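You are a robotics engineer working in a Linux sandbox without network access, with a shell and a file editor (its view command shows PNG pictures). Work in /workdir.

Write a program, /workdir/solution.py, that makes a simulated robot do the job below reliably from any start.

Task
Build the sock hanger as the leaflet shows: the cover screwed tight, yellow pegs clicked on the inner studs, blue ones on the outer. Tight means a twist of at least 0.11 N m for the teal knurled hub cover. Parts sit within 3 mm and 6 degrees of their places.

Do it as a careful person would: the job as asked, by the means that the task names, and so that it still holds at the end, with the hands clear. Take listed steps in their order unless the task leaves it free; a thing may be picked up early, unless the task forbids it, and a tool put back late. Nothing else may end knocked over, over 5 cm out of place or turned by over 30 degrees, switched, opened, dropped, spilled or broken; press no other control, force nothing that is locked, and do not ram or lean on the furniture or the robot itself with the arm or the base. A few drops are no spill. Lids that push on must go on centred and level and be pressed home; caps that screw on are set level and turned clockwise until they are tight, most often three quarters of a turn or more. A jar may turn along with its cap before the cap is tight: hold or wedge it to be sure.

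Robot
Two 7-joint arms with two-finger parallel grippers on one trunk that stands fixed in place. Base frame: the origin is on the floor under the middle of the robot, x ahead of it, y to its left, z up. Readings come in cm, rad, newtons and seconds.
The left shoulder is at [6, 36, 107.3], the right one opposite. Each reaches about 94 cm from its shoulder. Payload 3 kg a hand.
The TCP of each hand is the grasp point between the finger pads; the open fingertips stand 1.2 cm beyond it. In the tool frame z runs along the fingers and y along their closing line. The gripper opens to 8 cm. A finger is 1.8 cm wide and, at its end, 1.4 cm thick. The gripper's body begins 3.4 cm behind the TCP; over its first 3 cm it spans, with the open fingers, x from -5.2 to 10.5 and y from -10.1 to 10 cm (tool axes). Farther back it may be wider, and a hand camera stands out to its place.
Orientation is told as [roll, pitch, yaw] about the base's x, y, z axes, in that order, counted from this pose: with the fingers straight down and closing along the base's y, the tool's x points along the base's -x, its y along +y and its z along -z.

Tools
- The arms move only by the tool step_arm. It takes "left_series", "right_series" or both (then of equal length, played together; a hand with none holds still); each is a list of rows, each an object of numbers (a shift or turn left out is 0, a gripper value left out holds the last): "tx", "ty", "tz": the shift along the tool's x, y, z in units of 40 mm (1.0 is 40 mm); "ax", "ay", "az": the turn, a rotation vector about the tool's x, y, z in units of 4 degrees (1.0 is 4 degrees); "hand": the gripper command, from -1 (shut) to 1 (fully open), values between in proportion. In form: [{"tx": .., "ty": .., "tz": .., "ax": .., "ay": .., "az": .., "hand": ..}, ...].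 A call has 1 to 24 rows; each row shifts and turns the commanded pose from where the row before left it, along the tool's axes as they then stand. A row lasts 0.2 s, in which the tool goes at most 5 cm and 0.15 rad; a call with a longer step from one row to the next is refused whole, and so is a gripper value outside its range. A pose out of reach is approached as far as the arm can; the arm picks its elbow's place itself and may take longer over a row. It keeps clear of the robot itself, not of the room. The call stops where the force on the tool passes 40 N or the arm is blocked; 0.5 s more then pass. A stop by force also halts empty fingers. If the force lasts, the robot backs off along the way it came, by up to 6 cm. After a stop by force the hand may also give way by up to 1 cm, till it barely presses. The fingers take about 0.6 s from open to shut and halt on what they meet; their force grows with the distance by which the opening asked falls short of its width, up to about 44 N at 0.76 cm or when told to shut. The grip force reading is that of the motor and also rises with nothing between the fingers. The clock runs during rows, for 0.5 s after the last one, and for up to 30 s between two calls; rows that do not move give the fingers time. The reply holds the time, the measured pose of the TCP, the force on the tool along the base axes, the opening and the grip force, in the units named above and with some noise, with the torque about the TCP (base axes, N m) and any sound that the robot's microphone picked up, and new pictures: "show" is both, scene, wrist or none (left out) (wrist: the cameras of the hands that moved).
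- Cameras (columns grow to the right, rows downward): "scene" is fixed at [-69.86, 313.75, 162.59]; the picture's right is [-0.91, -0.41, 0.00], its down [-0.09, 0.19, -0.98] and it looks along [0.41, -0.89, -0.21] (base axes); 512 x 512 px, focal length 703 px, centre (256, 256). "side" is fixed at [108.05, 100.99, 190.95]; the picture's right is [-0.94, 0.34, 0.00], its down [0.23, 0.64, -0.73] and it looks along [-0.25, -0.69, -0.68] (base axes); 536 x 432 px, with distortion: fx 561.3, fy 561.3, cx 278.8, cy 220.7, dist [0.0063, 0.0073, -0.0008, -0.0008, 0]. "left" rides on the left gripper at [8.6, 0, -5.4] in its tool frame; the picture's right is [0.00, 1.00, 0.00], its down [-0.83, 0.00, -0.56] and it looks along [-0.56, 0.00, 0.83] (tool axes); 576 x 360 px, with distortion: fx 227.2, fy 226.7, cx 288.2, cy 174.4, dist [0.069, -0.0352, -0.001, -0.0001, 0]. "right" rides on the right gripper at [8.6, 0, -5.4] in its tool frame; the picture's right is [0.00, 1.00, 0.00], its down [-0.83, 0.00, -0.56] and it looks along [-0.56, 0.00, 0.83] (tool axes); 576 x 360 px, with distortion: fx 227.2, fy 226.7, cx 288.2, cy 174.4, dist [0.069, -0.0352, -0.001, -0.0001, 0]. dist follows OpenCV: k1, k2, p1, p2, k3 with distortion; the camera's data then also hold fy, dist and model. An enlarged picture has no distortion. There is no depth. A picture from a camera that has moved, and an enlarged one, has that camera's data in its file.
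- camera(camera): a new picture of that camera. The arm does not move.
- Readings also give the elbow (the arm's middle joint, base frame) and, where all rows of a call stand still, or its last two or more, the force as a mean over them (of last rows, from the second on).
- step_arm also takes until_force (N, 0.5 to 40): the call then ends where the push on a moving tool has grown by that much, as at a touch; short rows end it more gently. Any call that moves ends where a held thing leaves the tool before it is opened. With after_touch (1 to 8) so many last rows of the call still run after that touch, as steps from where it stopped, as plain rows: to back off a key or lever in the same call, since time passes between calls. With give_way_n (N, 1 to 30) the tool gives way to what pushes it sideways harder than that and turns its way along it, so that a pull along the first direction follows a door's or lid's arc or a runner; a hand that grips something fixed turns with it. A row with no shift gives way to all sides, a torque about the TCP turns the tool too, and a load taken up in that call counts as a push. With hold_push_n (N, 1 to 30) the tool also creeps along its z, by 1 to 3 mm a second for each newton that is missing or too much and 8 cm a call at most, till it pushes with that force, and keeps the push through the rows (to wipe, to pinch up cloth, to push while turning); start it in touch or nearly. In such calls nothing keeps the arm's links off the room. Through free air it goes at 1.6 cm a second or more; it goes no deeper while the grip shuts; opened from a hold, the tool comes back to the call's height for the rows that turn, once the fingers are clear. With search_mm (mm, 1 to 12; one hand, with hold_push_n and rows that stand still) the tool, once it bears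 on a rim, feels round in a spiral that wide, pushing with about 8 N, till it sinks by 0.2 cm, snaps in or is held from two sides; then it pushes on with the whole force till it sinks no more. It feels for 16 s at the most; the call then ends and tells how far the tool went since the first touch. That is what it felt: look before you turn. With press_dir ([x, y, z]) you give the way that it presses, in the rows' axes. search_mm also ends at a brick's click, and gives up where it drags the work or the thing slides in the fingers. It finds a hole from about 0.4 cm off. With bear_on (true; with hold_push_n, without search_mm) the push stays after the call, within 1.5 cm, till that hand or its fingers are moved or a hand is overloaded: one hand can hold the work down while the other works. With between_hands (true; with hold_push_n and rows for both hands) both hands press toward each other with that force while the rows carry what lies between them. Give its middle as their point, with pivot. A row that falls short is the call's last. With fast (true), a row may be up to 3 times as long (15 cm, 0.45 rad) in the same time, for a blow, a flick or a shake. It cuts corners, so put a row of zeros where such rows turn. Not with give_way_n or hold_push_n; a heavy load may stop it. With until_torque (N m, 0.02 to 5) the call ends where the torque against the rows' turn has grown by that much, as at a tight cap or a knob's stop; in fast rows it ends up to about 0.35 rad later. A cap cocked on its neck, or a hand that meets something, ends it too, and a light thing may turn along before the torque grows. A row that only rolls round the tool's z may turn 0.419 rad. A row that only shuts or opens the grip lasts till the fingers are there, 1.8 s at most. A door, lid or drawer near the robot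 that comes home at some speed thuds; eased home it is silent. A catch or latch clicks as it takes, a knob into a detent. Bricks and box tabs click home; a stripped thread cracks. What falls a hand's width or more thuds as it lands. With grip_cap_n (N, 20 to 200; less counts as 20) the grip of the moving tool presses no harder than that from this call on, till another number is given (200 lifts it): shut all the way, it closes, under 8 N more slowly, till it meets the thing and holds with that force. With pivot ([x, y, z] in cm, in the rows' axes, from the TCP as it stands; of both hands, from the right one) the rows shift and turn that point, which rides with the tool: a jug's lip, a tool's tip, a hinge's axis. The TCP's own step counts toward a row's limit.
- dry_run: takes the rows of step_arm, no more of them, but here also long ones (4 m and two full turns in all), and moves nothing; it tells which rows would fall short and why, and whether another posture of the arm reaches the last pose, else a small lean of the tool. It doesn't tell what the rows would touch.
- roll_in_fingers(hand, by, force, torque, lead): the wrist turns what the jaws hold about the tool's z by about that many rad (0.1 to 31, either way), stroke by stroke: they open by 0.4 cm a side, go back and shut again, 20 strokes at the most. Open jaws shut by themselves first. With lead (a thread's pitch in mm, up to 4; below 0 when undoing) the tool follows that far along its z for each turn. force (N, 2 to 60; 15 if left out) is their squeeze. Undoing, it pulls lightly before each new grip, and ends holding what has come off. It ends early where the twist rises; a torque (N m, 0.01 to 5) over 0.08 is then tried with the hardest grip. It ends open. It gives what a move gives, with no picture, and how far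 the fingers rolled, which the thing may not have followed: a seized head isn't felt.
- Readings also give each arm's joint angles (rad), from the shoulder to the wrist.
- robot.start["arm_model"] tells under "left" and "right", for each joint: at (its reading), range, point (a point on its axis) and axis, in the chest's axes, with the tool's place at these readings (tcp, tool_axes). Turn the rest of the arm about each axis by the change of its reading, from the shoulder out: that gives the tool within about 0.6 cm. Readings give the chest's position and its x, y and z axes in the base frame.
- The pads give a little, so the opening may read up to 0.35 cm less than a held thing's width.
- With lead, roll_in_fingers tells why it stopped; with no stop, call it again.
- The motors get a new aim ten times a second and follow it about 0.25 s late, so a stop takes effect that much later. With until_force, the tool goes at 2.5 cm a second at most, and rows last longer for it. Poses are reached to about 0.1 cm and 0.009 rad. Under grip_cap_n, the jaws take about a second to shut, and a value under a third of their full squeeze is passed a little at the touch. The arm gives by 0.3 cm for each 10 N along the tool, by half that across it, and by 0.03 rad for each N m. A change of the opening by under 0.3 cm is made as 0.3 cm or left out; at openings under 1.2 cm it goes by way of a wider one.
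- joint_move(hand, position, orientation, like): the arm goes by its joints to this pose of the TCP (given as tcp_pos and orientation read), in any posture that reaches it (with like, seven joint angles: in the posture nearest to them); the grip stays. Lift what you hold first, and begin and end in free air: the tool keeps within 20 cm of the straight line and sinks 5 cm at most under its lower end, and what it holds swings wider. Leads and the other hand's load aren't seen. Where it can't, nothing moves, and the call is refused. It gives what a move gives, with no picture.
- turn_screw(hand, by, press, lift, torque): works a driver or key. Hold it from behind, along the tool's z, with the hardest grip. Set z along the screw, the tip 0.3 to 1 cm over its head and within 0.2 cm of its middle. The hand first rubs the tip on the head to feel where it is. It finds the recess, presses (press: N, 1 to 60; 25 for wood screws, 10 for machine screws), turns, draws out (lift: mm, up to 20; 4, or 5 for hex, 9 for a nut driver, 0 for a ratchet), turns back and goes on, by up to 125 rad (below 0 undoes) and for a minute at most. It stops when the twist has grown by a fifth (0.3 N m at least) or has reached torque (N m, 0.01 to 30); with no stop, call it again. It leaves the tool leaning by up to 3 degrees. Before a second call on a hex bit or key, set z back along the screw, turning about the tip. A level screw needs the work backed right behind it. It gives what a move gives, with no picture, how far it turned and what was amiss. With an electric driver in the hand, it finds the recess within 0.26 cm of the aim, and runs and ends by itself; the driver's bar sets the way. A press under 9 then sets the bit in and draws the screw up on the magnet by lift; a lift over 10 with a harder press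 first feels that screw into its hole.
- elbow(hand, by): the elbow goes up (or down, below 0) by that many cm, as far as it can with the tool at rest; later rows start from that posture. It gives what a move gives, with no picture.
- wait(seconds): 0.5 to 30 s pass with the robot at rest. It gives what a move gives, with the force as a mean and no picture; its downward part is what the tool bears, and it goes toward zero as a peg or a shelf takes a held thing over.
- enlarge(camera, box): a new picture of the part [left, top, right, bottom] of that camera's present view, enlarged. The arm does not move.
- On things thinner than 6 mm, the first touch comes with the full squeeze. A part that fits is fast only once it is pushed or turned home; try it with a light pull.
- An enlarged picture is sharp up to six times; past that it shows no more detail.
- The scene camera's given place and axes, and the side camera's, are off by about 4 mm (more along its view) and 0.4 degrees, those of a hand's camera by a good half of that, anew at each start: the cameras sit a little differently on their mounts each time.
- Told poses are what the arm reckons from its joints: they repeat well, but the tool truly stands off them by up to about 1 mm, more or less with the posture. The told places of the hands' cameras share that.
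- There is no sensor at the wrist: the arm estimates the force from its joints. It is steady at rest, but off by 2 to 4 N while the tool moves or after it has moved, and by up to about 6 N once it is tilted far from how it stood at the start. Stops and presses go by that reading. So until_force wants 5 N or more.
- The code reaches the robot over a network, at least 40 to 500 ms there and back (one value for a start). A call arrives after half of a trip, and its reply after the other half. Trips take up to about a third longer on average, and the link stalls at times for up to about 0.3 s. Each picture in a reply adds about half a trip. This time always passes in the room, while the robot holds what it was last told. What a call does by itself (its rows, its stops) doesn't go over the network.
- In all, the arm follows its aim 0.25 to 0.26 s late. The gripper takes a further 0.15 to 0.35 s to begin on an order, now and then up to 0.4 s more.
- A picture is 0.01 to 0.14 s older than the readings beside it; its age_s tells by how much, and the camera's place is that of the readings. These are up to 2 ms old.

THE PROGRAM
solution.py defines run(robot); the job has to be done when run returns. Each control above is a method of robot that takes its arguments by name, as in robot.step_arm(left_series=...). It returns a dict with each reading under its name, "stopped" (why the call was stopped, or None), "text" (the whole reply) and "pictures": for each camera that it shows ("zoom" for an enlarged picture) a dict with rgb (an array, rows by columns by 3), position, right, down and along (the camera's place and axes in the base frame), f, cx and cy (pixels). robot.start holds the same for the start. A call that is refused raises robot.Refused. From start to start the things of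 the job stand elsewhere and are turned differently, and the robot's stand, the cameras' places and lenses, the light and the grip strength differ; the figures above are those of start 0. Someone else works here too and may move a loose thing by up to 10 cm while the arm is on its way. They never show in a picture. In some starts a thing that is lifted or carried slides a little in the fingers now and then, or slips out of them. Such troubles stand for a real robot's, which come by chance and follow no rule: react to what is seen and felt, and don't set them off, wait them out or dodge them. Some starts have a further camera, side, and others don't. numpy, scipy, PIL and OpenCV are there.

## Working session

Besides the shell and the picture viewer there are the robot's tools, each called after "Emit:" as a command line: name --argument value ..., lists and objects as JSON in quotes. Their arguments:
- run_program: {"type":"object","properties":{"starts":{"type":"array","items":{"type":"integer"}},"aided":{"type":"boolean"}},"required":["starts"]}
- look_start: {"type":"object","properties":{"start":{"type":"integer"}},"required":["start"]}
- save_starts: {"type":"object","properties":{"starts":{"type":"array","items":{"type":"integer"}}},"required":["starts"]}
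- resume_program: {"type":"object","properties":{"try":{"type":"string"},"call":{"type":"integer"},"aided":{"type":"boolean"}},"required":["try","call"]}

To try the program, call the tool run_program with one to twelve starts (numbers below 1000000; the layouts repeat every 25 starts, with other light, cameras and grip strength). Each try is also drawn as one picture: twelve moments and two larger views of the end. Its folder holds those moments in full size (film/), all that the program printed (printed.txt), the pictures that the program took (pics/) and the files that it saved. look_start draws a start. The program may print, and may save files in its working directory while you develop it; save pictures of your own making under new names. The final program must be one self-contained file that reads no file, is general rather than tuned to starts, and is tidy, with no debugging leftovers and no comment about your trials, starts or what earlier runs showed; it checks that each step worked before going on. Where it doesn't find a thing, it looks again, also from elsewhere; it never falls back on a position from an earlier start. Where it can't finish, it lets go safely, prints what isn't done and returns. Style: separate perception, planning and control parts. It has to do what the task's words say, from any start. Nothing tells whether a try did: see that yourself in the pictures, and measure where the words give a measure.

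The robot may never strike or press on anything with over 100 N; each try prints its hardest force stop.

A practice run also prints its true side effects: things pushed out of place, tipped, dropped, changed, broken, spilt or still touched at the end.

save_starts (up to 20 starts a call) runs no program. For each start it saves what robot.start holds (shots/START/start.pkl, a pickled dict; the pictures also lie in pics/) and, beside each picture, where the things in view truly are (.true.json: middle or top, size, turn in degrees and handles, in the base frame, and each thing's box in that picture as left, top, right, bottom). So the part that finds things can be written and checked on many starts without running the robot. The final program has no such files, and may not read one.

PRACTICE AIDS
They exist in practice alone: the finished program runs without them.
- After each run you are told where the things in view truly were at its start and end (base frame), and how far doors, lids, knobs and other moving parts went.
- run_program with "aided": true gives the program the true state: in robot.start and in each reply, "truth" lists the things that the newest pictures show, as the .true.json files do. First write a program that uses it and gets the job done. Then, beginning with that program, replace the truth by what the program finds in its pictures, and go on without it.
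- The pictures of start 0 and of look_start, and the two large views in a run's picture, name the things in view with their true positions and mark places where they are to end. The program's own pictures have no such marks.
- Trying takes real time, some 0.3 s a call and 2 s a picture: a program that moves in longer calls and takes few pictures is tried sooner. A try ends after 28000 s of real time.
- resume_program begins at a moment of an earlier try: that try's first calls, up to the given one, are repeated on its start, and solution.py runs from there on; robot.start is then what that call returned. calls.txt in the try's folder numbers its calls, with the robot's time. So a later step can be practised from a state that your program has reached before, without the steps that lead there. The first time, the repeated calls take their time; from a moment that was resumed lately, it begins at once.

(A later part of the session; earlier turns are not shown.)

```bash
cd /workdir && wc -l src/*.py && cat src/45_plan.py
```

```text
    17 src/00_head.py
    82 src/10_geometry.py
   131 src/20_shapes_core.py
   147 src/25_parts.py
    93 src/30_view.py
   127 src/35_fit.py
   360 src/40_survey.py
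   153 src/42_bench.py
   504 src/45_plan.py
   191 src/50_control.py
   313 src/55_handling.py
   347 src/60_job.py
  2465 total
# ============================================================================
# Planning
# ============================================================================

FINGERS_DOWN = np.diag([-1.0, 1.0, -1.0])
CAMERA_IN_TOOL = frame((8.6, 0, -5.4), np.array([[0, 1, 0], [-0.8267, 0, -0.5626], [-0.5626, 0, 0.8267]]).T)
ALL_ROUND = np.radians(np.arange(0, 360, 15))
LEANS, BOTH_WAYS, CROSSWISE = (0.0, 0.2, 0.4, 0.55, 0.7), (0.0, math.pi), (math.pi / 2, -math.pi / 2)
ARM_HOLD, KNOB_HOLD, PEG_HOLD = 3.3, 2.0, 4.7
SLANT_LIMIT = math.radians(38)
# Pushes for a part that cannot be gripped, the best first: how far, and the fingertips' height over its middle.
SHOVES = ((3.5, -0.15), (2.0, -0.15), (2.0, 0.3), (1.0, -0.15), (1.0, 0.3))


def tool_pose(position, yaw, lean=0.0):
    """Fingers down, the camera on the side opposite to `yaw`; a lean lifts the camera's side."""
    return frame(position, rotation((0, 0, yaw)) @ rotation((0, lean, 0)) @ FINGERS_DOWN)


def tool_angles(pose):
    """The yaw and the lean of a tool pose."""
    yaw = math.atan2(-pose[0, 1], pose[1, 1])
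    return yaw, math.atan2(-heading(yaw) @ pose[:2, 2], -pose[2, 2])


def vantage(point, yaw, lean, distance):
    """The tool pose from which the camera looks straight at a point."""
    camera = tool_pose((0, 0, 0), yaw, lean) @ CAMERA_IN_TOOL
    return tool_pose(point - apply(camera, (0, 0, distance)), yaw, lean)


class Reach:
    """Where one arm can put its tool."""

    def __init__(self, shoulder):
        self.shoulder = shoulder
        self.sign = math.copysign(1.0, shoulder[1])

    def bearing(self, position):
        return math.atan2(position[1] - self.shoulder[1], position[0] - self.shoulder[0])

    def middle_yaw(self, position):
        """The tool's yaw at which the last joint stands in the middle of its range."""
        return self.bearing(position) - 0.785 * self.sign

    def wrist_turn(self, pose):
        return wrap(tool_angles(pose)[0] - self.middle_yaw(pose[:3, 3]))

    def slack(self, pose):
        """How many cm are left before the arm is stretched."""
        flange = pose[:3, 3] - 20.7 * pose[:3, 2] - self.shoulder
        along = flange @ pose[:3, 2]
        return 71.9 - math.hypot(math.sqrt(max(flange @ flange - along ** 2, 0.0)) - 8.8, along)

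    def strain(self, pose):
        """A cost that grows toward the arm's limits and is infinite beyond them."""
        slack, turn, (yaw, lean) = self.slack(pose), abs(self.wrist_turn(pose)), tool_angles(pose)
        steepest = 1.4 if abs(wrap(yaw - self.bearing(pose[:3, 3]))) < 1.9 else 0.75
        if slack < 0.9 or turn > 2.72 or not -0.6 < lean < steepest or abs(pose[2, 1]) > 0.4:
            return math.inf
        return 0.4 * max(3.5 - slack, 0) + 6 * max(turn - 2.4, 0) ** 2

    def drawn_in(self, pose, slack=1.5):
        """The pose, moved toward the shoulder as far as it takes to reach it."""
        toward = self.shoulder[:2] - pose[:2, 3]
        for _ in range(200):
            if self.slack(pose) >= slack:
                break
            pose = shifted(pose, *(0.2 * toward / np.linalg.norm(toward)))
        return pose

    def path(self, start, goal, step):
        """Poses from start to goal, turning the wrist the way that its range allows."""
        (yaw0, lean0), (yaw1, lean1) = tool_angles(start), tool_angles(goal)
        swing = self.middle_yaw(goal[:3, 3]) - self.middle_yaw(start[:3, 3])
        turn = self.wrist_turn(goal) - self.wrist_turn(start) + swing
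        rolls = [rotvec(tool_pose(p[:3, 3], *tool_angles(p))[:3, :3].T @ p[:3, :3]) for p in (start, goal)]
        shift = goal[:3, 3] - start[:3, 3]
        angle = math.hypot(turn, lean1 - lean0) + np.linalg.norm(rolls[1] - rolls[0])
        count = max(1, math.ceil(np.linalg.norm(shift) / step), math.ceil(angle / min(0.14, 0.06 * step)))
        slack = min(self.slack(start), self.slack(goal), 1.8) - 0.3
        while True:
            poses = [self.drawn_in(tool_pose(start[:3, 3] + t * shift, yaw0 + t * turn, lean0 + t * (lean1 - lean0))
                                   @ frame(axes=rotation(rolls[0] + t * (rolls[1] - rolls[0]))), slack)
                     for t in np.arange(1, count + 1) / count]
            if all(gap(a, b)[0] < 4.9 for a, b in zip([start] + poses, poses)):
                return poses
            count += 2


class Terrain:
    """The heights of the table and of some things on it, each widened by a margin."""

    def __init__(self, bench, things, margin):
        pieces = []
        for thing in things:
            if thing.upright:
                solids = [apply(thing.pose, piece) for piece in thing.shape.pieces]
                pieces += [(points[:, 2].max(), points) for points in solids]
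                continue
            for points in (apply(thing.pose, skin) for skin in thing.shape.skins):
                levels = np.linspace(points[:, 2].min(), points[:, 2].max(), 6)
                pieces += [(high, points[points[:, 2] >= low]) for low, high in zip(levels, levels[1:])]
        heights = np.zeros(MAP_SIZE, np.float32)
        for top, points in sorted(pieces, key=lambda piece: piece[0]):
            map_paint(heights, hull_of(points), float(top - bench.table))
        self.table = bench.table
        self.heights = cv2.dilate(np.maximum(heights, bench.backdrop), map_disc(2 * margin + 0.1))

    def clearance(self, points):
        return float((points[:, 2] - self.table - map_value(self.heights, points)).min())

    def admits(self, tool, opening):
        """Whether the gripper has room at this pose."""
        return self.clearance(apply(tool, gripper_cloud(opening))) > 0.1

    def bare(self, points):
        return not map_value(self.heights, points).any()

    def elbow_room(self):
        """A map of the distance to the nearest thing."""
        return MAP_CELL * cv2.distanceTransform((self.heights == 0).astype(np.uint8), cv2.DIST_L2, 5)


class Grip:
    """A way to hold a part: the tool's pose in the part's frame, the jaws' opening before and their width on it.

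    `release` is the pose in which the part is let go, seen from the one in which it comes to rest.
    """

    def __init__(self, pose, opening, width, cost=0.0, release=np.eye(4)):
        self.pose, self.opening, self.width, self.cost, self.release = pose, opening, width, cost, release

    def at_start(self, thing):
        return thing.squared @ self.pose

    def at_goal(self, goal):
        return goal @ self.release @ self.pose


def tip_height(lean):
    """How far the TCP stands above the lowest corner of the fingertips."""
    return FINGERTIP * math.cos(lean) + FINGER_HALF * abs(math.sin(lean))


def by_corner(point, yaw, lean, side):
    """The tool's pose that puts a corner of the fingertips at a point: the camera's side (1) or the other (-1)."""
    return tool_pose(point - apply(tool_pose((0, 0, 0), yaw, lean), (side * FINGER_HALF, 0, FINGERTIP)), yaw, lean)


def side_grip(along=ARM_HOLD, yaw=0.0, lean=0.0, cost=0.0):
    return Grip(tool_pose((along, 0, 0.55 + tip_height(lean)), yaw, lean), 2.4, 1.33, cost)


def stud_grip(yaw, lean):
    corner = np.append(0.45 * heading(yaw) + (STUDS["yellow"], 0), ARM_SIDE + 0.12)
    return Grip(by_corner(corner, yaw, lean, -1), 2.2, 0.5, 3 + 6 * lean)


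def righting_grip(side):
    """The inner stud of an arm that lies on its side; let go nearly upright, the arm tips onto its foot."""
    corner, edge = np.array([STUDS["yellow"], -0.15 * side, ARM_SIDE + 0.12]), frame((0, -0.68 * side, 0))
    release = edge @ roll_frame(0.45 * side) @ inverse(edge)
    return Grip(by_corner(corner, side * math.pi / 2, 1.42, -1), 2.2, 0.5, 2, release)


def raising_grip(yaw, lean):
    """The head of a lying peg, taken so that the tool stays over the table when the peg is stood up."""
    corner = np.append(-0.37 * heading(yaw), 5.05)
    return Grip(by_corner(corner, yaw, lean, 1), *((2.8, 1.6) if abs(math.sin(yaw)) > 0.5 else (2.5, 1.2)), 2 * lean)


def lying_grips(spine, quarter, place, yaws, opening, width, cost):
    """Grips from above on a long part that is rolled by so many quarter turns; `place` is seen from its middle."""
    for yaw, lean, lift in itertools.product(yaws, LEANS, (0.0, 0.25, 0.45)):
        tool = tool_pose((*place, tip_height(lean) - 0.35 + lift), yaw, lean)
        yield Grip(spine @ roll_frame(quarter * math.pi / 2) @ tool, opening, width, cost + 5 * lean + 10 * lift)


def knob_grip(yaw, lean=0.0):
    return Grip(tool_pose((0, 0, KNOB_HOLD + 0.5 * abs(lean)), yaw, lean), 4.6, 3.08, 8 * abs(lean))


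def post_grip(yaw, lean):
    return Grip(tool_pose((0, 0, 1.75 + tip_height(lean)), yaw, lean), 2.6, 0.72, 8 * lean)


def other_arm_grips():
    """Grips on an arm that is only to be moved: anywhere by its sides, by a stud, or as it lies on its side."""
    for along, yaw, lean in itertools.product((ARM_MIDDLE, 3.3, 8.6, 1.0, 11.0), BOTH_WAYS, LEANS):
        yield side_grip(along, yaw, lean, abs(along - ARM_MIDDLE) / 4 + 5 * lean)
    for yaw, lean in itertools.product(ALL_ROUND, np.arange(0.1, 0.75, 0.07)):
        yield stud_grip(yaw, lean)
    for quarter, along in itertools.product((1, 3), (-2.3, 1.6, 3.6, -4.8)):
        yield from lying_grips(ARM_SPINE, quarter, (along, 0), BOTH_WAYS, 2.4, 1.25, abs(along) / 4)


def other_peg_grips():
    """Grips on a peg that is only to be moved: by its flat faces or, as it lies, anywhere along it or by its ends."""
    for yaw, lean in itertools.product(BOTH_WAYS, (0.2, 0.4)):
        yield Grip(tool_pose((0, 0, PEG_HOLD + 0.3), yaw, lean), 2.3, 1.14, 2 + 8 * lean)
    places = ((1.2, 1.6, 0), (2.3, 1.6, 1), (0.2, 1.6, 1.5), (-1.6, 1.95, 2), (-2.9, 1.25, 1))
    for quarter, (along, width, cost) in itertools.product(range(4), places):
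        width = 1.2 if quarter % 2 else width
        yield from lying_grips(PEG_SPINE, quarter, (along, 0), BOTH_WAYS, width + 1.2, width, cost)
    for quarter, across in itertools.product(range(4), (0, 0.45, -0.45)):
        yield from lying_grips(PEG_SPINE, quarter, (0, across), CROSSWISE, 7.8, PEG_TOP - 0.05, 2 + abs(across))


# The grips by which a part is fitted, set upright, or just carried.
PEG_GRIPS = [Grip(tool_pose((0, 0, PEG_HOLD), yaw, lean), 2.7, 1.65, 8 * abs(lean))
             for yaw in CROSSWISE for lean in np.arange(-0.3, 0.51, 0.05)]
PEG_GRIPS += [Grip(tool_pose((0, 0, PEG_HOLD), yaw), 2.3, 1.14, 2.0) for yaw in BOTH_WAYS]
RAISING_GRIPS = [raising_grip(yaw, lean) for yaw in BOTH_WAYS + CROSSWISE for lean in (1.2, 1.3)]
FIT_GRIPS = {"arm": [side_grip()], "cover": [knob_grip(yaw) for yaw in ALL_ROUND], **dict.fromkeys(STUDS, PEG_GRIPS)}
UPENDING_GRIPS = {"arm": [righting_grip(side) for side in (1, -1)], **dict.fromkeys(STUDS, RAISING_GRIPS)}
CARRY_GRIPS = {
    "hub": [post_grip(yaw, lean) for yaw in ALL_ROUND for lean in (0.0, 0.1, 0.2, 0.3, 0.4)],
    "cover": [knob_grip(yaw, lean) for yaw in ALL_ROUND for lean in (0.0, 0.15, 0.3, 0.45)],
    "arm": [*UPENDING_GRIPS["arm"], *other_arm_grips()],
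    **dict.fromkeys(STUDS, [*PEG_GRIPS, *RAISING_GRIPS, *other_peg_grips()]),
}
# The knob of the screwed-on cover, held so that the gripper's body lies between two spokes and
# the camera rides above the pegs.
HANGER_GRIPS = [Grip(tool_pose((0, 0, ARM_SIDE + 2.2), k * math.pi / 3, 0.13), 4.6, 3.08) for k in range(SPOKES)]
# The flat faces of an arm's outer peg; the gripper leans away from the hub.
STRAIGHTENING_GRIP = Grip(tool_pose((0, 0, 3.7), math.pi, -0.3), 4.2, 1.14)


class Transfer:
    """A plan: this hand takes that thing by this grip and brings it to the goal."""

    def __init__(self, cost, hand, thing, grip, goal, spoke):
        self.cost, self.hand, self.thing, self.grip, self.goal, self.spoke = cost, hand, thing, grip, goal, spoke


def approaches(hands, thing, grips, terrain):
    """The hands and grips that can take a thing from above, each with the tool's pose."""
    for hand, grip in itertools.product(hands, grips):
        tool = grip.at_start(thing)
        if tool[2, 2] < -0.7 and hand.reach.strain(tool) < math.inf and terrain.admits(tool, grip.opening):
            yield hand, grip, tool


def plan_transfer(hands, thing, grips, goals, at_start, at_goal):
    """The cheapest way to bring a thing to one of the goals, given as (pose, cost, spoke); None if there is none."""
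    options = []
    for hand, grip, start in approaches(hands, thing, grips, at_start):
        turn = hand.reach.wrist_turn(start)
        cost = grip.cost + hand.misgivings[grip] + hand.reach.strain(start)
        cost += 0.1 * abs(turn - hand.reach.wrist_turn(hand.pose))
        for goal, extra, spoke in goals:
            end = grip.at_goal(goal)
            total = cost + extra + hand.reach.strain(end)
            if total < math.inf:
                total += 0.15 * abs(hand.reach.wrist_turn(end) - turn)
                options.append(Transfer(total, hand, thing, grip, goal, spoke))
    for option in sorted(options, key=lambda option: option.cost):
        if at_goal.admits(option.grip.at_goal(option.goal), option.grip.opening):
            return option
    return None


def cheapest(plans):
    return min(filter(None, plans), key=lambda plan: plan.cost, default=None)


def plan_fitting(bench, hand, thing):
    """How to bring a loose part to a vacant place of the hanger, or None."""
    if bench.astray(thing):
        return None
    goals = []
    around = Terrain(bench, bench.others(thing), 0.6)
    for spoke in bench.vacant(thing.kind):
        seat = bench.seat(thing.kind, spoke)
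        if thing.kind == "cover":
            goals += [(seat @ flat_frame(0, 0, 0, yaw), 0.0, spoke) for yaw in ALL_ROUND[::3]]
        elif thing.kind == "arm" and around.bare(apply(seat, ARM.cloud)):
            goals.append((seat, 0.05 * thing.distance_to(bench.hub.middle), spoke))
        elif thing.kind in STUDS and depth_in(bench.top, seat[:2, 3]) > 1.0 and around.bare(apply(seat, ring(0.8, 0))):
            goals += [(seat @ flat_frame(0, 0, 0, yaw), 0.0, spoke) for yaw in BOTH_WAYS]
    at_start = Terrain(bench, bench.things(thing), 0.2)
    at_goal = at_start if thing.kind in STUDS else around
    return plan_transfer([hand], thing, FIT_GRIPS[thing.kind], goals, at_start, at_goal)


def lies(thing):
    """The ways to put a thing down, each with the grips that are to take it next: upright, or else as it lies."""
    yield frame(-apply(inverse(thing.pose), thing.middle) * (1, 1, 0)), FIT_GRIPS[thing.kind]
    if thing.kind in SPINES and thing.squared[2, 2] < 0.5:
        own = SPINES[thing.kind][0]
        spine = thing.squared @ own
        pose = roll_frame(math.atan2(spine[2, 1], spine[2, 2])) @ inverse(own)
        yield shifted(pose, z=-apply(pose, thing.shape.corners)[:, 2].min()), UPENDING_GRIPS[thing.kind]


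def free_spots(bench, thing, lie, hand, grips):
    """Places, as goals, where a thing is out of the way and the hand can take it again by one of these grips."""
    around = Terrain(bench, bench.things(thing), 1.0)
    shunned = [(pose[:3, 3], STAR_RADIUS + 2.5) for pose in (bench.site, bench.hub.pose)]
    shunned += [(other.middle, 16.0) for other in bench.strays() + bench.hunches if other is not thing]
    centres, radii = np.array([centre[:2] for centre, _ in shunned]), np.array([radius for _, radius in shunned])
    places = [(0.1 * math.dist(place, thing.middle[:2]) + 0.5 * max(10 - depth_in(bench.top, place), 0), place)
              for place in grid(np.arange(56.0, 84.0, 3.0), np.arange(-54.0, 55.0, 3.0))]
    for cost, place in sorted(places, key=lambda item: item[0]):
        for yaw in ALL_ROUND[::24 if thing.kind == "cover" else 3]:
            there = Thing(thing.kind, flat_frame(*place, bench.table, yaw) @ lie)
            points = footprint([there])
            if ((np.linalg.norm(points[:, None, :2] - centres, axis=2) > radii).all() and around.bare(points)
                    and min(depth_in(bench.top, point) for point in hull_of(points)) > 2.5
                    and any(hand.reach.strain(tool) < 0.3 for _, _, tool in approaches([hand], there, grips, around))):
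                yield there.pose, cost, None


def plan_aside(bench, hands, fitter, thing, grips):
    """How to lay a loose thing where it is out of the way and the fitting hand can take it; None if there is no way."""
    terrain = Terrain(bench, bench.things(thing), 0.2)
    if any(approaches(hands, thing, grips, terrain)):
        for lie, next_grips in lies(thing):
            spots = free_spots(bench, thing, lie, fitter, next_grips)
            nearest = list(itertools.islice(spots, 200 if bench.astray(thing) else 60))
            plan = plan_transfer(hands, thing, grips, nearest, terrain, terrain)
            if plan:
                return plan
    return None


def hindrances(bench, hands, thing):
    """The fewest things that have to give way before a part can be taken; the hub stands for the whole hanger.

    If no grip will do at all, they are the loose things around it, so that it can be pushed elsewhere.
    """
    movable = {other: Terrain(bench, [other], 0.2) for other in bench.loose
               if other is not thing and math.dist(other.middle, thing.middle) < 22}
    movable[bench.hub] = Terrain(bench, bench.hanger(), 0.2)
    fixed = Terrain(bench, filter(None, [bench.board]), 0.2)
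    options = [[other for other, terrain in movable.items() if not terrain.admits(tool, grip.opening)]
               for _, grip, tool in approaches(hands, thing, CARRY_GRIPS[thing.kind], fixed)]
    around = sorted((other for other in bench.loose if 0 < math.dist(other.middle, thing.middle) < 11),
                    key=lambda other: math.dist(other.middle, thing.middle))
    return min(options, key=lambda option: len(option) + 1.5 * (bench.hub in option), default=around)


def plan_shove(bench, hands, thing):
    """How to push an arm or a peg toward free room, but not out of reach: (hand, start, end), or None."""
    full, rest = Terrain(bench, bench.things(), 0.2), Terrain(bench, bench.things(thing), 0.2)
    room, (own, half) = rest.elbow_room(), SPINES[thing.kind]
    points = apply(thing.pose @ own, grid((0, -0.85 * half, 0.85 * half), [0], [0]))

    def drawback(angle):
        return 0.5 * math.cos(angle) - min(map_value(room, thing.middle[:2] + 4 * heading(angle)), 5)

    for (stroke, height), angle in itertools.product(SHOVES, sorted(ALL_ROUND, key=drawback)):
        way = np.append(heading(angle), 0)
        before, after = (max(hand.reach.slack(tool_pose(place, 0)) for hand in hands)
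                         for place in (thing.middle, thing.middle + stroke * way))
        if (after < min(before, 2) or depth_in(bench.top, thing.middle + stroke * way) < 3
                or rest.clearance(footprint([thing]) + stroke * way) < -0.9):
            continue
        for point, lean, yaw, hand in itertools.product(points, LEANS, ALL_ROUND, hands):
            tools = [tool_pose(point + (tip_height(lean) + height) * UP + along * way, yaw, lean)
                     for along in np.linspace(-2.8, stroke - 1.6, 4)]
            if (all(hand.reach.strain(tool) < math.inf and rest.admits(tool, 0.0) for tool in tools)
                    and full.admits(tools[0], 0.0)):
                return hand, tools[0], tools[-1]
    return None


def site_cost(bench, left, right, pose, room):
    """How ill a pose of the hub suits the work that is left; `room` maps the distance to what must stay."""
    centre = pose[:3, 3]
    spare, inside = map_value(room, centre) - STAR_RADIUS, depth_in(bench.top, centre)
    if spare < 0.7 or inside < 9:
        return math.inf
    knob = tool_pose(centre + (ARM_SIDE + KNOB_HOLD) * UP, right.middle_yaw(centre))
    cost = 2 * max(2.5 - spare, 0) + 0.5 * max(STAR_RADIUS - 1 - inside, 0) + 3 * right.strain(knob)
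    cost += sum(left.strain(pose @ spoke_frame(k) @ FIT_GRIPS["arm"][0].pose) for k in bench.vacant("arm"))
    return cost


def standing_room(bench):
    """The distance to the things that are not to be moved out of the way."""
    return Terrain(bench, filter(None, [bench.board]), 0).elbow_room()


def hanger_points(bench, pose):
    """Points all over the hanger if its hub were at this pose."""
    return apply(pose @ inverse(bench.hub.pose), footprint(bench.hanger()))


def plan_site(bench, left, right):
    """The pose of the hub at which both hands can work on the hanger and it has room to turn, or None."""
    room = standing_room(bench)
    around = Terrain(bench, bench.others(), 1.0)
    now = bench.hub.pose
    sites = []
    for x, y in itertools.product(np.arange(60.0, 73.0), np.arange(-8.0, 20.0)):
        crowd = sum(np.clip(STAR_RADIUS + 1 - thing.distance_to((x, y)), 0, 12) * (0.04 if thing.kind == "arm" else 0.2)
                    for thing in bench.loose)
        poses = [flat_frame(x, y, now[2, 3], yaw) for yaw in np.radians(np.arange(0, 60, 3))]
        costs = [site_cost(bench, left, right, pose, room) for pose in poses]
        if min(costs) < math.inf:
            sites.append((min(costs) + crowd + 0.02 * math.dist((x, y), now[:2, 3]), poses[int(np.argmin(costs))]))
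    options = []
    for cost, site in sorted(sites, key=lambda site: site[0])[:30]:
        for k in range(SPOKES):
            pose = site @ flat_frame(0, 0, 0, k * math.pi / 3)
            points = hanger_points(bench, pose)
            overhang = max(-min(depth_in(bench.top, p) for p in hull_of(points)), 0)
            turn = abs(wrap(yaw_of(pose) - yaw_of(now)))
            options.append((cost + site_cost(bench, left, right, pose, room) + 0.3 * turn + 0.2 * overhang
                            + 3 * (not around.bare(points)), pose))
    cost, pose = min(options, key=lambda option: option[0], default=(math.inf, None))
    return pose if cost < math.inf else None


def obstacles(bench, goal):
    """The loose things that lie where the hanger is to go, or on its way if it has loose arms and must stay low."""
    now = bench.hub.pose
    turn, shift = wrap(yaw_of(goal) - yaw_of(now)), goal[:3, 3] - now[:3, 3]
    shares = np.linspace(0, 1, 25) if bench.filled and bench.vacant("cover") else [1.0]
    poses = [shifted(now @ flat_frame(0, 0, 0, t * turn), *(t * shift)) for t in shares]
    points = np.vstack([hanger_points(bench, pose) for pose in poses])
    return [thing for thing in bench.loose if not Terrain(bench, [thing], 0.8).bare(points)]


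def plan_carrying(bench, hands, goals):
    """How to bring the hub, with all that is on it, to one of the goals; None if there is no way."""
    terrain = Terrain(bench, bench.others(), 0.4)
    grips = CARRY_GRIPS["hub"] if bench.vacant("cover") else HANGER_GRIPS
    return plan_transfer(hands, bench.hub, grips, goals, terrain, terrain)


def plan_shelters(bench, thing):
    """Poses of the hub, as goals, at which the hanger leaves room to take a part."""
    room, now = Terrain(bench, bench.others(), 0).elbow_room(), bench.hub.pose
    return [(flat_frame(*place, now[2, 3], yaw_of(now)), 0.1 * math.dist(place, now[:2, 3]), None)
            for place in grid(np.arange(60.0, 77.0, 2.0), np.arange(-10.0, 42.0, 2.0))
            if map_value(room, place) > STAR_RADIUS + 1.3 and depth_in(bench.top, place) > 13
            and thing.distance_to(place) > STAR_RADIUS + 8]


def turned_poses(bench):
    """Other poses of the hub on its site at which the hanger lies clear of everything else."""
    around, yaw = Terrain(bench, bench.others(), 0.6), yaw_of(bench.hub.pose)
    poses = [flat_frame(*bench.site[:2, 3], bench.table, yaw + angle) for angle in np.radians(np.arange(15, 350, 10))]
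    return [pose for pose in poses if around.bare(hanger_points(bench, pose))]


def plan_turn(bench, hand, kind):
    """The pose to which to turn the hanger so that many vacant studs of a kind come within reach, or None."""
    def easy(seat):
        tools = [seat @ tool_pose((0, 0, PEG_HOLD), yaw) for yaw in CROSSWISE]
        return depth_in(bench.top, seat[:2, 3]) > 2 and min(map(hand.reach.strain, tools)) < 0.3

    def merit(pose):
        counts = {colour: sum(easy(pose @ seat_frame(colour, k)) for k in bench.vacant(colour)) for colour in STUDS}
        return 10 * counts[kind] + sum(counts.values()) - 0.2 * gap(bench.hub.pose, pose)[1]

    for pose in sorted(turned_poses(bench), key=merit, reverse=True):
        turned = copy.copy(bench)
        turned.hub = Thing("hub", pose)
        plan = cheapest(plan_fitting(turned, hand, thing) for thing in bench.supply(kind))
        if plan and hand.reach.strain(plan.grip.at_goal(plan.goal)) < 0.6 and depth_in(bench.top, plan.goal[:2, 3]) > 2:
            return pose
    return None


def slant(hub, spoke):
    """By what angle a spoke points ahead or back; two hands have room beside each other only where this is small."""
    return abs(wrap(yaw_of(hub @ spoke_frame(spoke)) + math.pi / 2, math.pi))


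def plan_sideways(bench, spokes):
    """Poses of the hub, as goals, at which as many of these spokes as possible point to the sides."""
    slants = [(pose, [slant(pose, spoke) for spoke in spokes]) for pose in turned_poses(bench)]
    return [(pose, 3 * np.minimum(angles, SLANT_LIMIT).sum(), None)
            for pose, angles in slants if min(angles) < SLANT_LIMIT - 0.1]


def plan_straightening(bench, hands, spoke):
    """How the hand on an arm's side gets its jaws round the outer peg, or None."""
    peg, terrain = Thing("blue", bench.seat("blue", spoke)), Terrain(bench, bench.others(), 0.2)
    hand = max(hands, key=lambda hand: hand.reach.sign * peg.pose[1, 0])
    if slant(bench.hub.pose, spoke) > SLANT_LIMIT:
        return None
    return plan_transfer([hand], peg, [STRAIGHTENING_GRIP], [(peg.pose, 0.0, spoke)], terrain, terrain)


def plan_view(bench, reach, pose, opening):
    """A pose for a picture, drawn in and raised as far as it has to be."""
    terrain = Terrain(bench, bench.things(), 1.2)
    pose = reach.drawn_in(pose)
    return reach.drawn_in(shifted(pose, z=max(0.5 - terrain.clearance(apply(pose, gripper_cloud(opening))), 0)))


def plan_route(reach, start, goal, points, terrain):
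    """Waypoints up, across and down that keep the tool's points above the terrain."""
    straight = [start] + reach.path(start, goal, 1.2)
    level = max(pose[2, 3] + 0.9 - terrain.clearance(apply(pose, points)) for pose in straight)
    route = [shifted(pose, z=level - pose[2, 3]) for pose in (start, goal) if level > pose[2, 3] + 0.05]
    return route + [goal]
```

```bash
cd /workdir && cat src/50_control.py
```

```text
# ============================================================================
# Control
# ============================================================================

FULL_OPENING = 8.0


class Mishap(Exception):
    """A step did not go as planned; the table has to be looked over again."""


class Load:
    """A thing in the jaws, with its pose in the tool's frame."""

    def __init__(self, thing, held, grip):
        self.thing, self.held, self.grip = thing, held, grip


class Hand:
    """One arm with its gripper and camera; `misgivings` make the grips dearer that have lately ended in a mishap."""

    # How far (cm) the tool gives way outward for each newton with which it presses down.
    GIVE = 0.013

    def __init__(self, rig, side):
        self.rig, self.side = rig, side
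        start = rig.reading
        self.reach = Reach(np.array(start["chest position"]) + start["arm_model"][side]["point"][0])
        self.lens = start["pictures"][side]
        self.mount, self.calibrated = np.zeros(6), False
        self.bias, self.offset, self.skew = np.zeros(3), np.zeros(3), np.eye(3)
        self.load = self.last_grip = None
        self.pressing = False
        self.misgivings = collections.Counter()

    def read(self, name):
        return self.rig.reading[f"{self.side}_{name}"]

    @property
    def position(self):
        return self.read("tcp_pos") + self.offset + self.bias

    @property
    def pose(self):
        """The tool's pose as read, brought in line with the camera's place in the last picture."""
        turn = Rotation.from_euler("xyz", self.read("orientation")).as_matrix()
        return frame(self.position, self.skew @ turn @ FINGERS_DOWN)

    @property
    def width(self):
        return self.read("grip_width")

    @property
    def push(self):
        """The force with which the tool presses down."""
        return self.read("force")[2]

    @property
    def twisted(self):
        """Whether the upper arm has rolled so far that the shoulder's joints may run out of range."""
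        return abs(self.read("joint angles")[2]) > 1.0

    @property
    def holding(self):
        return abs(self.width - self.load.grip.width) < 0.3

    @property
    def load_pose(self):
        return self.pose @ self.load.held

    def tool_for(self, pose):
        """The tool's pose that puts the load at this pose."""
        return pose @ inverse(self.load.held)

    def step(self, rows, **options):
        """Plays rows; tells whether nothing stopped them and none fell short."""
        reply = self.rig.call("step_arm", **{f"{self.side}_series": rows}, **options)
        return not reply["stopped"] and "out of reach" not in reply["text"]

    def move(self, *goals, step=4.5, opening=None, **options):
        """Goes through the poses by `step` cm a row, halting at each; tells whether nothing stopped it."""
        poses = [self.pose]
        for goal in goals:
            poses += self.reach.path(poses[-1], goal, step) + [goal]
        poses.pop()
        for first in range(1, len(poses), 24):
            rows, last = [], poses[first - 1]
            for pose in poses[first:first + 24]:
                change = inverse(last) @ pose
                values = np.concatenate([change[:3, 3] / 4, np.degrees(rotvec(change[:3, :3])) / 4])
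                rows.append(dict(zip(("tx", "ty", "tz", "ax", "ay", "az"), map(float, values))))
                if opening is not None:
                    rows[-1]["hand"] = 2 * opening / FULL_OPENING - 1
                last = pose
            if not self.step(rows, **options):
                return False
        return True

    def shift_rows(self, shift, count):
        shift = self.pose[:3, :3].T @ shift / (4 * count)
        return [dict(zip(("tx", "ty", "tz"), map(float, shift)))] * count

    def nudge(self, x=0.0, y=0.0, z=0.0, step=0.5):
        """Shifts the commanded pose along the base axes, whatever the tool bears on."""
        count = min(max(1, math.ceil(math.hypot(x, y, z) / step)), 23)
        return self.step(self.shift_rows((x, y, z), count) + [{}])

    def lower(self, pose):
        """Goes gently down to a pose, or till the load bears on something."""
        if not self.move(pose, step=0.4, until_force=9):
            self.nudge(z=max(self.push - 2, 0) / 30)

    def settle(self, pose):
        """Brings the load to a pose as closely as the arm can."""
        if not self.move(self.tool_for(pose), step=1.5):
            raise Mishap(f"the {self.load.thing.kind} part cannot be brought to its place")
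        for _ in range(4):
            error = pose[:3, 3] - self.load_pose[:3, 3]
            if math.hypot(*error[:2]) < 0.055 and abs(error[2]) < 0.08:
                break
            self.nudge(*(0.7 * error))

    def press(self, push, **options):
        """Presses on what lies under the tool without sliding over it; returns how far the arm gives way outward."""
        give = self.GIVE * push * heading(self.reach.bearing(self.position))
        self.step(self.shift_rows((*-give, 0), 2) + [{}] * 2, hold_push_n=push, **options)
        return give

    def ease_off(self, give):
        """Ends a press, again without sliding."""
        self.nudge(*give, max(self.push - 2, 0) / 20)

    def screw(self, angle, push, torque):
        """Turns the tool clockwise about its axis while pressing down, at most till the twist has grown by `torque`."""
        give, count = self.press(push), min(math.ceil(abs(angle) / 0.05), 24)
        if self.step([{"az": math.degrees(angle) / (4 * count)}] * count, hold_push_n=push, until_torque=torque):
            self.ease_off(give)

    def untwist(self, pose):
        """Goes to a pose in free air by the joints, in the posture with the elbow straight up."""
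        out = pose[:2, 3] - self.reach.shoulder[:2]
        like = [-self.reach.sign * math.atan2(out[1], out[0]), 0.2, 0.0, 2.0, 0.0, 1.0, -1.0]
        self.rig.call("joint_move", hand=self.side, position=pose[:3, 3].tolist(),
                      orientation=[0.0, 0.0, tool_angles(pose)[0]], like=like)

    def open(self, opening):
        self.step([{"hand": 2 * opening / FULL_OPENING - 1}])

    def view_of(self, picture):
        view = View(dict(picture, position=picture["position"] + self.bias), self.mount)
        view.tool = view.told @ inverse(CAMERA_IN_TOOL)
        view.blockers = [(Shape(screens=gripper_pieces(self.width)), view.tool)]
        self.offset = self.offset + view.tool[:3, 3] - self.position
        self.skew = rotation(rotvec(view.tool[:3, :3] @ self.pose[:3, :3].T @ self.skew))
        return view

    def picture(self):
        return self.view_of(self.rig.call("camera", camera=self.side)["pictures"][self.side])

    def close_up(self, points, border=0.5):
        """An enlarged picture that holds these points."""
        camera = self.pose @ CAMERA_IN_TOOL
        wide = View(dict(self.lens, position=camera[:3, 3], right=camera[:3, 0], down=camera[:3, 1],
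                         along=camera[:3, 2]), self.mount)
        pixels = np.clip(wide.project(points), 0, wide.size)
        half = np.ptp(pixels, axis=0) / 2 + border * wide.scale(np.mean(points, axis=0))
        half = wide.size / 2 * np.clip((2 * half / wide.size).max(), 1 / 6, 1)
        middle = np.clip((pixels.min(0) + pixels.max(0)) / 2, half, wide.size - half)
        corners = [int(v) for v in np.concatenate([middle - half, middle + half]).round()]
        return self.view_of(self.rig.call("enlarge", camera=self.side, box=corners)["pictures"]["zoom"])


class Rig:
    """The robot with its latest readings."""

    def __init__(self, robot):
        self.robot, self.reading = robot, dict(robot.start)
        self.left, self.right = self.hands = Hand(self, "left"), Hand(self, "right")

    def call(self, name, **arguments):
        try:
            reply = getattr(self.robot, name)(**arguments)
        except self.robot.Refused as refusal:
            raise Mishap(f"the robot refused a call: {refusal}") from None
        self.reading.update(reply)
        return reply

    def heard(self, sound):
        return any(line.startswith("heard") and sound in line for line in self.reading["text"].splitlines())
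```

```bash
cd /workdir && cat src/55_handling.py
```

```text
class Sighting:
    """How a kind of part is looked for close up: how far off it may be, and what counts as seen."""

    def __init__(self, spans, sigma, least):
        self.spans, self.sigma, self.least = spans, sigma, least

    def fit(self, shape, pose, view, basis, blockers=()):
        start = search_pose(shape, pose, [view], self.spans, 0.11, blockers, basis)
        fits = [fit_pose(shape, start, [view], self.sigma, blockers=blockers, basis=basis)]
        if fits[0].support < 0.8:
            fits.append(fit_pose(shape, pose, [view], self.sigma, blockers=blockers, basis=basis))
        return max(fits, key=lambda fit: fit.support)


# A resting part may be off along the table; a held one slides between the pads and tips about their line;
# a fitted peg may lean on its stud.
RESTING = {
    "hub": Sighting((0.9, 0.9, 0, 0, 0, 0.1), (1, 1, 0.25, 0, 0, 0.2), 0.55),
    "arm": Sighting((0.7, 0.7, 0, 0, 0, 0.08), (2, 2, 0.05, 0, 0, 0.3), 0.62),
    "cover": Sighting((0.9, 0.9, 0, 0, 0, 0), ROUND, 0.55),
    **dict.fromkeys(STUDS, Sighting((0.7, 0.7, 0, 0, 0, 0.1), (1, 1, 0.05, 0.01, 0.01, 0.2), 0.5)),
}
HELD = Sighting((0.55, 0, 0.33, 0, 0.2, 0), (0.3, 0.1, 0.12, 0.01, 0.08, 0.015), 0.45)
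SEATED = {
    "arm": Sighting((0, 0, 0, 0, 0, 0), (0.3, 0.3, 0.3, 0.02, 0.05, 0.05), 0.45),
    **dict.fromkeys(STUDS, Sighting((0.3, 0.3, 0, 0.16, 0, 0), (0.3, 0.3, 0.2, 0.08, 0.05, 0.1), 0.45)),
}


class Handler:
    """Looking at things, taking them and putting them down."""

    # Camera places over the table as (x, y to the hand's own side); the later rounds look from elsewhere.
    SURVEY_ROUNDS = (((82, 21), (65, 21)), ((80, 42), (70, 42), (70, 4)), ((80, 10), (74, 30), (62, 8)))
    SURVEY_HEIGHT, HOVER, HOLD_DOWN = 108.0, 5.5, 24.0

    def __init__(self, robot):
        self.rig, self.bench = Rig(robot), Bench()
        self.setbacks = 0

    def fitter(self, kind):
        return self.rig.left if kind == "arm" else self.rig.right

    # Getting about

    def travel(self, hand, goal, opening=None):
        """Goes to a pose over whatever stands in the way, by way of the parking place if the posture needs it."""
        bench, carried = self.bench, hand.load and hand.load.thing
        points = gripper_cloud(round(max(hand.width, opening or 0) + 0.1, 1))
        if carried:
            own = hanger_points(bench, np.eye(4)) if carried is bench.hub else carried.shape.cloud
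            points = np.vstack([points, apply(hand.load.held, own)])
        terrain = Terrain(bench, bench.things(carried), 1.2)
        self.make_way(hand)
        if hand.twisted and not carried:
            self.park(hand)
        for _ in range(2):
            route = plan_route(hand.reach, hand.pose, goal, points, terrain)
            arrived = hand.move(*route, step=3.5 if carried else 4.5, opening=opening)
            if carried:
                self.check_grip(hand)
            if arrived:
                return
            if self.rig.reading["stopped"] or carried is bench.hub:
                break
            self.park(hand)
        raise Mishap(f"the {hand.side} hand did not get to where it was sent")

    def rise(self, hand, level):
        if hand.position[2] < level:
            hand.move(shifted(hand.pose, z=level - hand.position[2]), step=3)

    def park(self, hand):
        place = np.array([58.0, 64.0 * hand.reach.sign, self.SURVEY_HEIGHT - 6])
        pose = tool_pose(place, hand.reach.middle_yaw(place) - 0.6 * hand.reach.sign)
        if np.linalg.norm(hand.position - place) > 3:
            self.rise(hand, place[2] - 8)
            hand.move(pose)
        if abs(hand.read("joint angles")[2]) > 0.5 or np.linalg.norm(hand.position - place) > 3:
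            hand.untwist(pose)

    def make_way(self, hand):
        for other in self.rig.hands:
            if other is not hand and not other.pressing:
                self.park(other)

    def face(self, hand, point, turn, lean, distance, opening):
        """Aims the camera at a point, the wrist so far from its middle, and a little otherwise after each setback."""
        yaw = hand.reach.middle_yaw(point) + turn * hand.reach.sign + (0.0, 0.15, -0.3, 0.3, -0.15)[self.setbacks % 5]
        pose = shifted(vantage(point, yaw, lean, distance), *heading(yaw))
        self.travel(hand, plan_view(self.bench, hand.reach, pose, opening), opening)

    # Looking

    def survey_views(self, places):
        views = []
        for hand in sorted(self.rig.hands, key=lambda hand: abs(hand.position[1])):
            self.make_way(hand)
            self.rise(hand, self.SURVEY_HEIGHT - 14)
            for x, y in places:
                place = np.array([x, y * hand.reach.sign, self.SURVEY_HEIGHT])
                hand.move(vantage(place, math.pi, 0.6, 0), opening=FULL_OPENING)
                views.append(hand.picture())
        return views

    def take_stock(self):
        """Finds the hub and the parts still to be fitted; from more places while some are missing or mishaps recur."""
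        bench, views, untouched = self.bench, [], not any(hand.last_grip for hand in self.rig.hands)
        for count, places in enumerate(self.SURVEY_ROUNDS, 1):
            views += self.survey_views(places)
            enough = count >= min(self.setbacks, len(self.SURVEY_ROUNDS))
            if enough and bench.read(Survey(views, bench.table), untouched):
                return
        if bench.hub is None:
            raise Mishap("the hub is not to be seen")

    def examine(self, hunch):
        """Looks at a glimpsed part from three sides to find out how it lies."""
        bench, spot = self.bench, np.append(hunch.middle[:2], self.bench.table)
        if bench.missing(hunch.kind):
            fitter = self.fitter(hunch.kind)
            hand = min(self.rig.hands, key=lambda hand: math.dist(hand.reach.shoulder, spot) - 6 * (hand is fitter))
            half, views = 8 if hunch.kind == "arm" else 6, []
            for turn in (1.9, 0.0, -1.9):
                self.face(hand, spot + UP, turn, 0.15, 22, FULL_OPENING)
                views.append(hand.close_up(spot + box(-half, half, -half, half, 1, 1), 0))
            known = [thing for thing in bench.things() if thing not in bench.hunches]
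            fit = Scan(views, hunch, known, bench.table).fit()
            if fit.support > 0.55 and fit.count > 150:
                bench.admit(Thing(hunch.kind, fit.pose))
        bench.hunches.remove(hunch)

    def overview(self):
        """Finds how the covered hanger is turned and how its arms lie."""
        bench, hand = self.bench, self.rig.right
        self.travel(hand, hand.reach.drawn_in(vantage(bench.hub.pose[:3, 3], math.pi, 0.6, 27)), FULL_OPENING)
        view = hand.close_up(apply(bench.hub.pose, ring(STAR_RADIUS, 1)), 0.5)
        self.locate_cover(view)
        if not bench.read_hanger(view):
            raise Mishap("the hanger does not look as it should")

    def locate(self, thing, view, blockers=()):
        """Corrects the pose of a resting thing from a close picture."""
        if thing is self.bench.hub and not self.bench.vacant("cover"):
            self.locate_cover(view)
            return
        sighting, basis = RESTING[thing.kind], inverse(thing.pose) @ frame(thing.middle)
        fit = sighting.fit(thing.shape, thing.pose, view, basis, self.bench.blockers(thing) + list(blockers))
        if fit.support < sighting.least:
            self.bench.forget(thing)
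            self.bench.doubts.append(thing.middle)
            raise Mishap(f"the {thing.kind} part is not where it was")
        thing.pose = fit.pose

    def locate_cover(self, view):
        cover = self.bench.read_cover(view)
        if cover is None:
            self.bench.filled.discard(("cover", 0))
            raise Mishap("the cover is not where it was")
        return cover

    def locate_load(self, hand):
        """Corrects the pose of the load in the jaws; returns it as something that hides what lies behind."""
        load = hand.load
        points = apply(load.held, load.thing.shape.corners)
        view = hand.close_up(apply(hand.pose, points[points[:, 0] > -4]), 0.7)
        fit = HELD.fit(load.thing.shape, view.tool @ load.held, view, inverse(load.held))
        if fit.support < HELD.least:
            raise Mishap(f"the {load.thing.kind} part has shifted in the jaws")
        load.held = inverse(view.tool) @ fit.pose
        return [(load.thing.shape, fit.pose)]

    def calibrate(self, hand):
        """Finds how the camera sits on its mount, from pictures of the hub from four sides."""
        hub = self.bench.hub
        views, poses = [], []
        for turn, lean in ((1.9, 0.0), (0.5, -0.25), (-0.9, 0.0), (-2.1, 0.45)):
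            self.face(hand, hub.pose[:3, 3] + UP, turn, lean, 16, 5.0)
            views.append(hand.close_up(hub.corners, 0.9))
            self.locate(hub, views[-1])
            poses.append(hub.pose)
        mount, hub.pose = fit_mount(HUB, poses, views, hand.mount)
        if rate_pose(HUB, hub.pose, views, self.bench.blockers(hub)).support < 0.65:
            raise Mishap("the pictures of the hub do not agree")
        if any(other.calibrated for other in self.rig.hands):
            hand.bias = hand.bias + (0, 0, self.bench.table - hub.pose[2, 3])
            hub.pose = shifted(hub.pose, z=self.bench.table - hub.pose[2, 3])
        self.bench.table, hand.mount, hand.calibrated = hub.pose[2, 3], mount, True

    # Taking and putting down

    def check_grip(self, hand):
        if not hand.holding:
            raise Mishap(f"the {hand.load.thing.kind} part is not in the jaws")

    def approach(self, plan):
        """Goes over the thing and looks at it close up; tells whether the plan still holds."""
        hand, thing, grip = plan.hand, plan.thing, plan.grip
        hand.last_grip, before = grip, thing.pose
        self.travel(hand, shifted(grip.at_start(thing), z=self.HOVER), grip.opening)
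        self.locate(thing, hand.close_up(thing.corners, 0.9))
        distance, angle = gap(before, thing.pose)
        return distance < 0.9 and angle < 0.12 and hand.reach.slack(grip.at_start(thing)) > 0.4

    def take(self, planner):
        """Grips a thing as planned, planning anew if it lies otherwise than thought; returns the plan, or None."""
        for plan in itertools.islice(iter(planner, None), 4):
            if self.approach(plan):
                self.close_on(plan.hand, plan.thing, plan.grip)
                return plan
        return None

    def close_on(self, hand, thing, grip):
        target = grip.at_start(thing)
        self.bench.forget(thing)
        if not hand.move(shifted(target, z=2.5), target, step=1.5, until_force=11):
            raise Mishap(f"the fingers met something over the {thing.kind} part")
        error = target[:3, 3] - hand.position
        if np.linalg.norm(error) > 0.16:
            hand.nudge(*(0.8 * error))
        hand.open(0)
        hand.load = Load(thing, inverse(hand.pose) @ thing.squared, grip)
        self.check_grip(hand)

    def let_go(self, hand, lift=3.5):
        opening = min(max(hand.load.grip.opening, hand.width + 1.0), FULL_OPENING)
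        hand.load = None
        hand.open(opening)
        hand.move(shifted(hand.pose, z=lift), step=2)

    def put_down(self, hand, goal):
        """Puts the load down at a pose and looks whether it has stayed there."""
        thing, tool = hand.load.thing, hand.tool_for(goal @ hand.load.grip.release)
        self.travel(hand, shifted(tool, z=0.8))
        hand.lower(shifted(tool, z=-0.03))
        thing.pose = goal
        if thing is not self.bench.hub:
            self.bench.loose.append(thing)
        self.let_go(hand, self.HOVER)
        self.locate(thing, hand.close_up(thing.corners, 0.9))

    def set_down(self, hand):
        """Lowers whatever is in the jaws till it bears on something, and lets go."""
        if hand.width > 0.2:
            hand.lower(shifted(hand.pose, z=min(self.bench.table + 1.5 - hand.position[2], 0)))
        self.let_go(hand)

    def unload(self, hand):
        """Lays a loose part in a sound grip aside; anything else is let go where it is."""
        thing, grip = hand.load.thing, hand.load.grip
        try:
            if hand.holding and thing is not self.bench.hub and self.bench.missing(thing.kind):
                hand.move(shifted(hand.pose, z=4), step=2)
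                thing.pose = hand.pose @ inverse(grip.pose)
                plan = plan_aside(self.bench, [hand], self.fitter(thing.kind), thing, [grip])
                if plan:
                    self.put_down(hand, plan.goal)
        finally:
            if hand.load:
                self.set_down(hand)

    def transfer(self, planner):
        """Takes a thing and puts it down as planned; tells whether there was a way."""
        plan = self.take(planner)
        if plan:
            self.put_down(plan.hand, plan.goal)
        return plan is not None

    def set_aside(self, thing):
        """Lays a loose thing where it is out of the way and within easy reach; tells whether there was a way."""
        fitter, grips = self.fitter(thing.kind), CARRY_GRIPS[thing.kind]
        return self.transfer(lambda: plan_aside(self.bench, self.rig.hands, fitter, thing, grips))

    def carry_hanger(self, goals):
        """Brings the hanger to one of the goals and tells whether there was a way; what leant on it is in doubt."""
        bench = self.bench
        leaning = [thing for thing in bench.crowd() if bench.astray(thing)]
        if not self.transfer(lambda: plan_carrying(bench, self.rig.hands, goals)):
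            return False
        for thing in leaning:
            bench.doubt(thing)
        return True

    def shove(self, thing):
        """Pushes a stray arm or peg a little way with the shut fingers; tells whether there was a way."""
        plan = self.bench.astray(thing) and plan_shove(self.bench, self.rig.hands, thing)
        if not plan:
            return False
        hand, start, end = plan
        self.travel(hand, shifted(start, z=self.HOVER), 0.0)
        self.locate(thing, hand.close_up(thing.corners, 0.9))
        hand.move(start, end, step=0.8, until_force=8)
        hand.move(shifted(hand.pose, z=self.HOVER), step=2)
        thing.pose = shifted(thing.pose, *(end - start)[:3, 3] / 2)
        self.bench.doubt(thing)
        return True

    @contextlib.contextmanager
    def hub_held(self, hand, yaw):
        """Keeps the hanger still, the shut fingers pressing on the cover's knob."""
        self.travel(hand, tool_pose(self.bench.hub.pose[:3, 3] + 6.5 * UP, yaw), knob_grip(yaw).opening)
        cover = self.locate_cover(hand.close_up(self.bench.hub.corners, 0.5))
        hand.open(0)
        hand.lower(tool_pose(cover.pose[:3, 3] + (COVER_TOP + FINGERTIP) * UP, yaw))
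        give, hand.pressing = hand.press(self.HOLD_DOWN, bear_on=True), True
        try:
            yield
        finally:
            hand.pressing = False
            hand.ease_off(give)
            hand.move(shifted(hand.pose, z=4), step=1)
```

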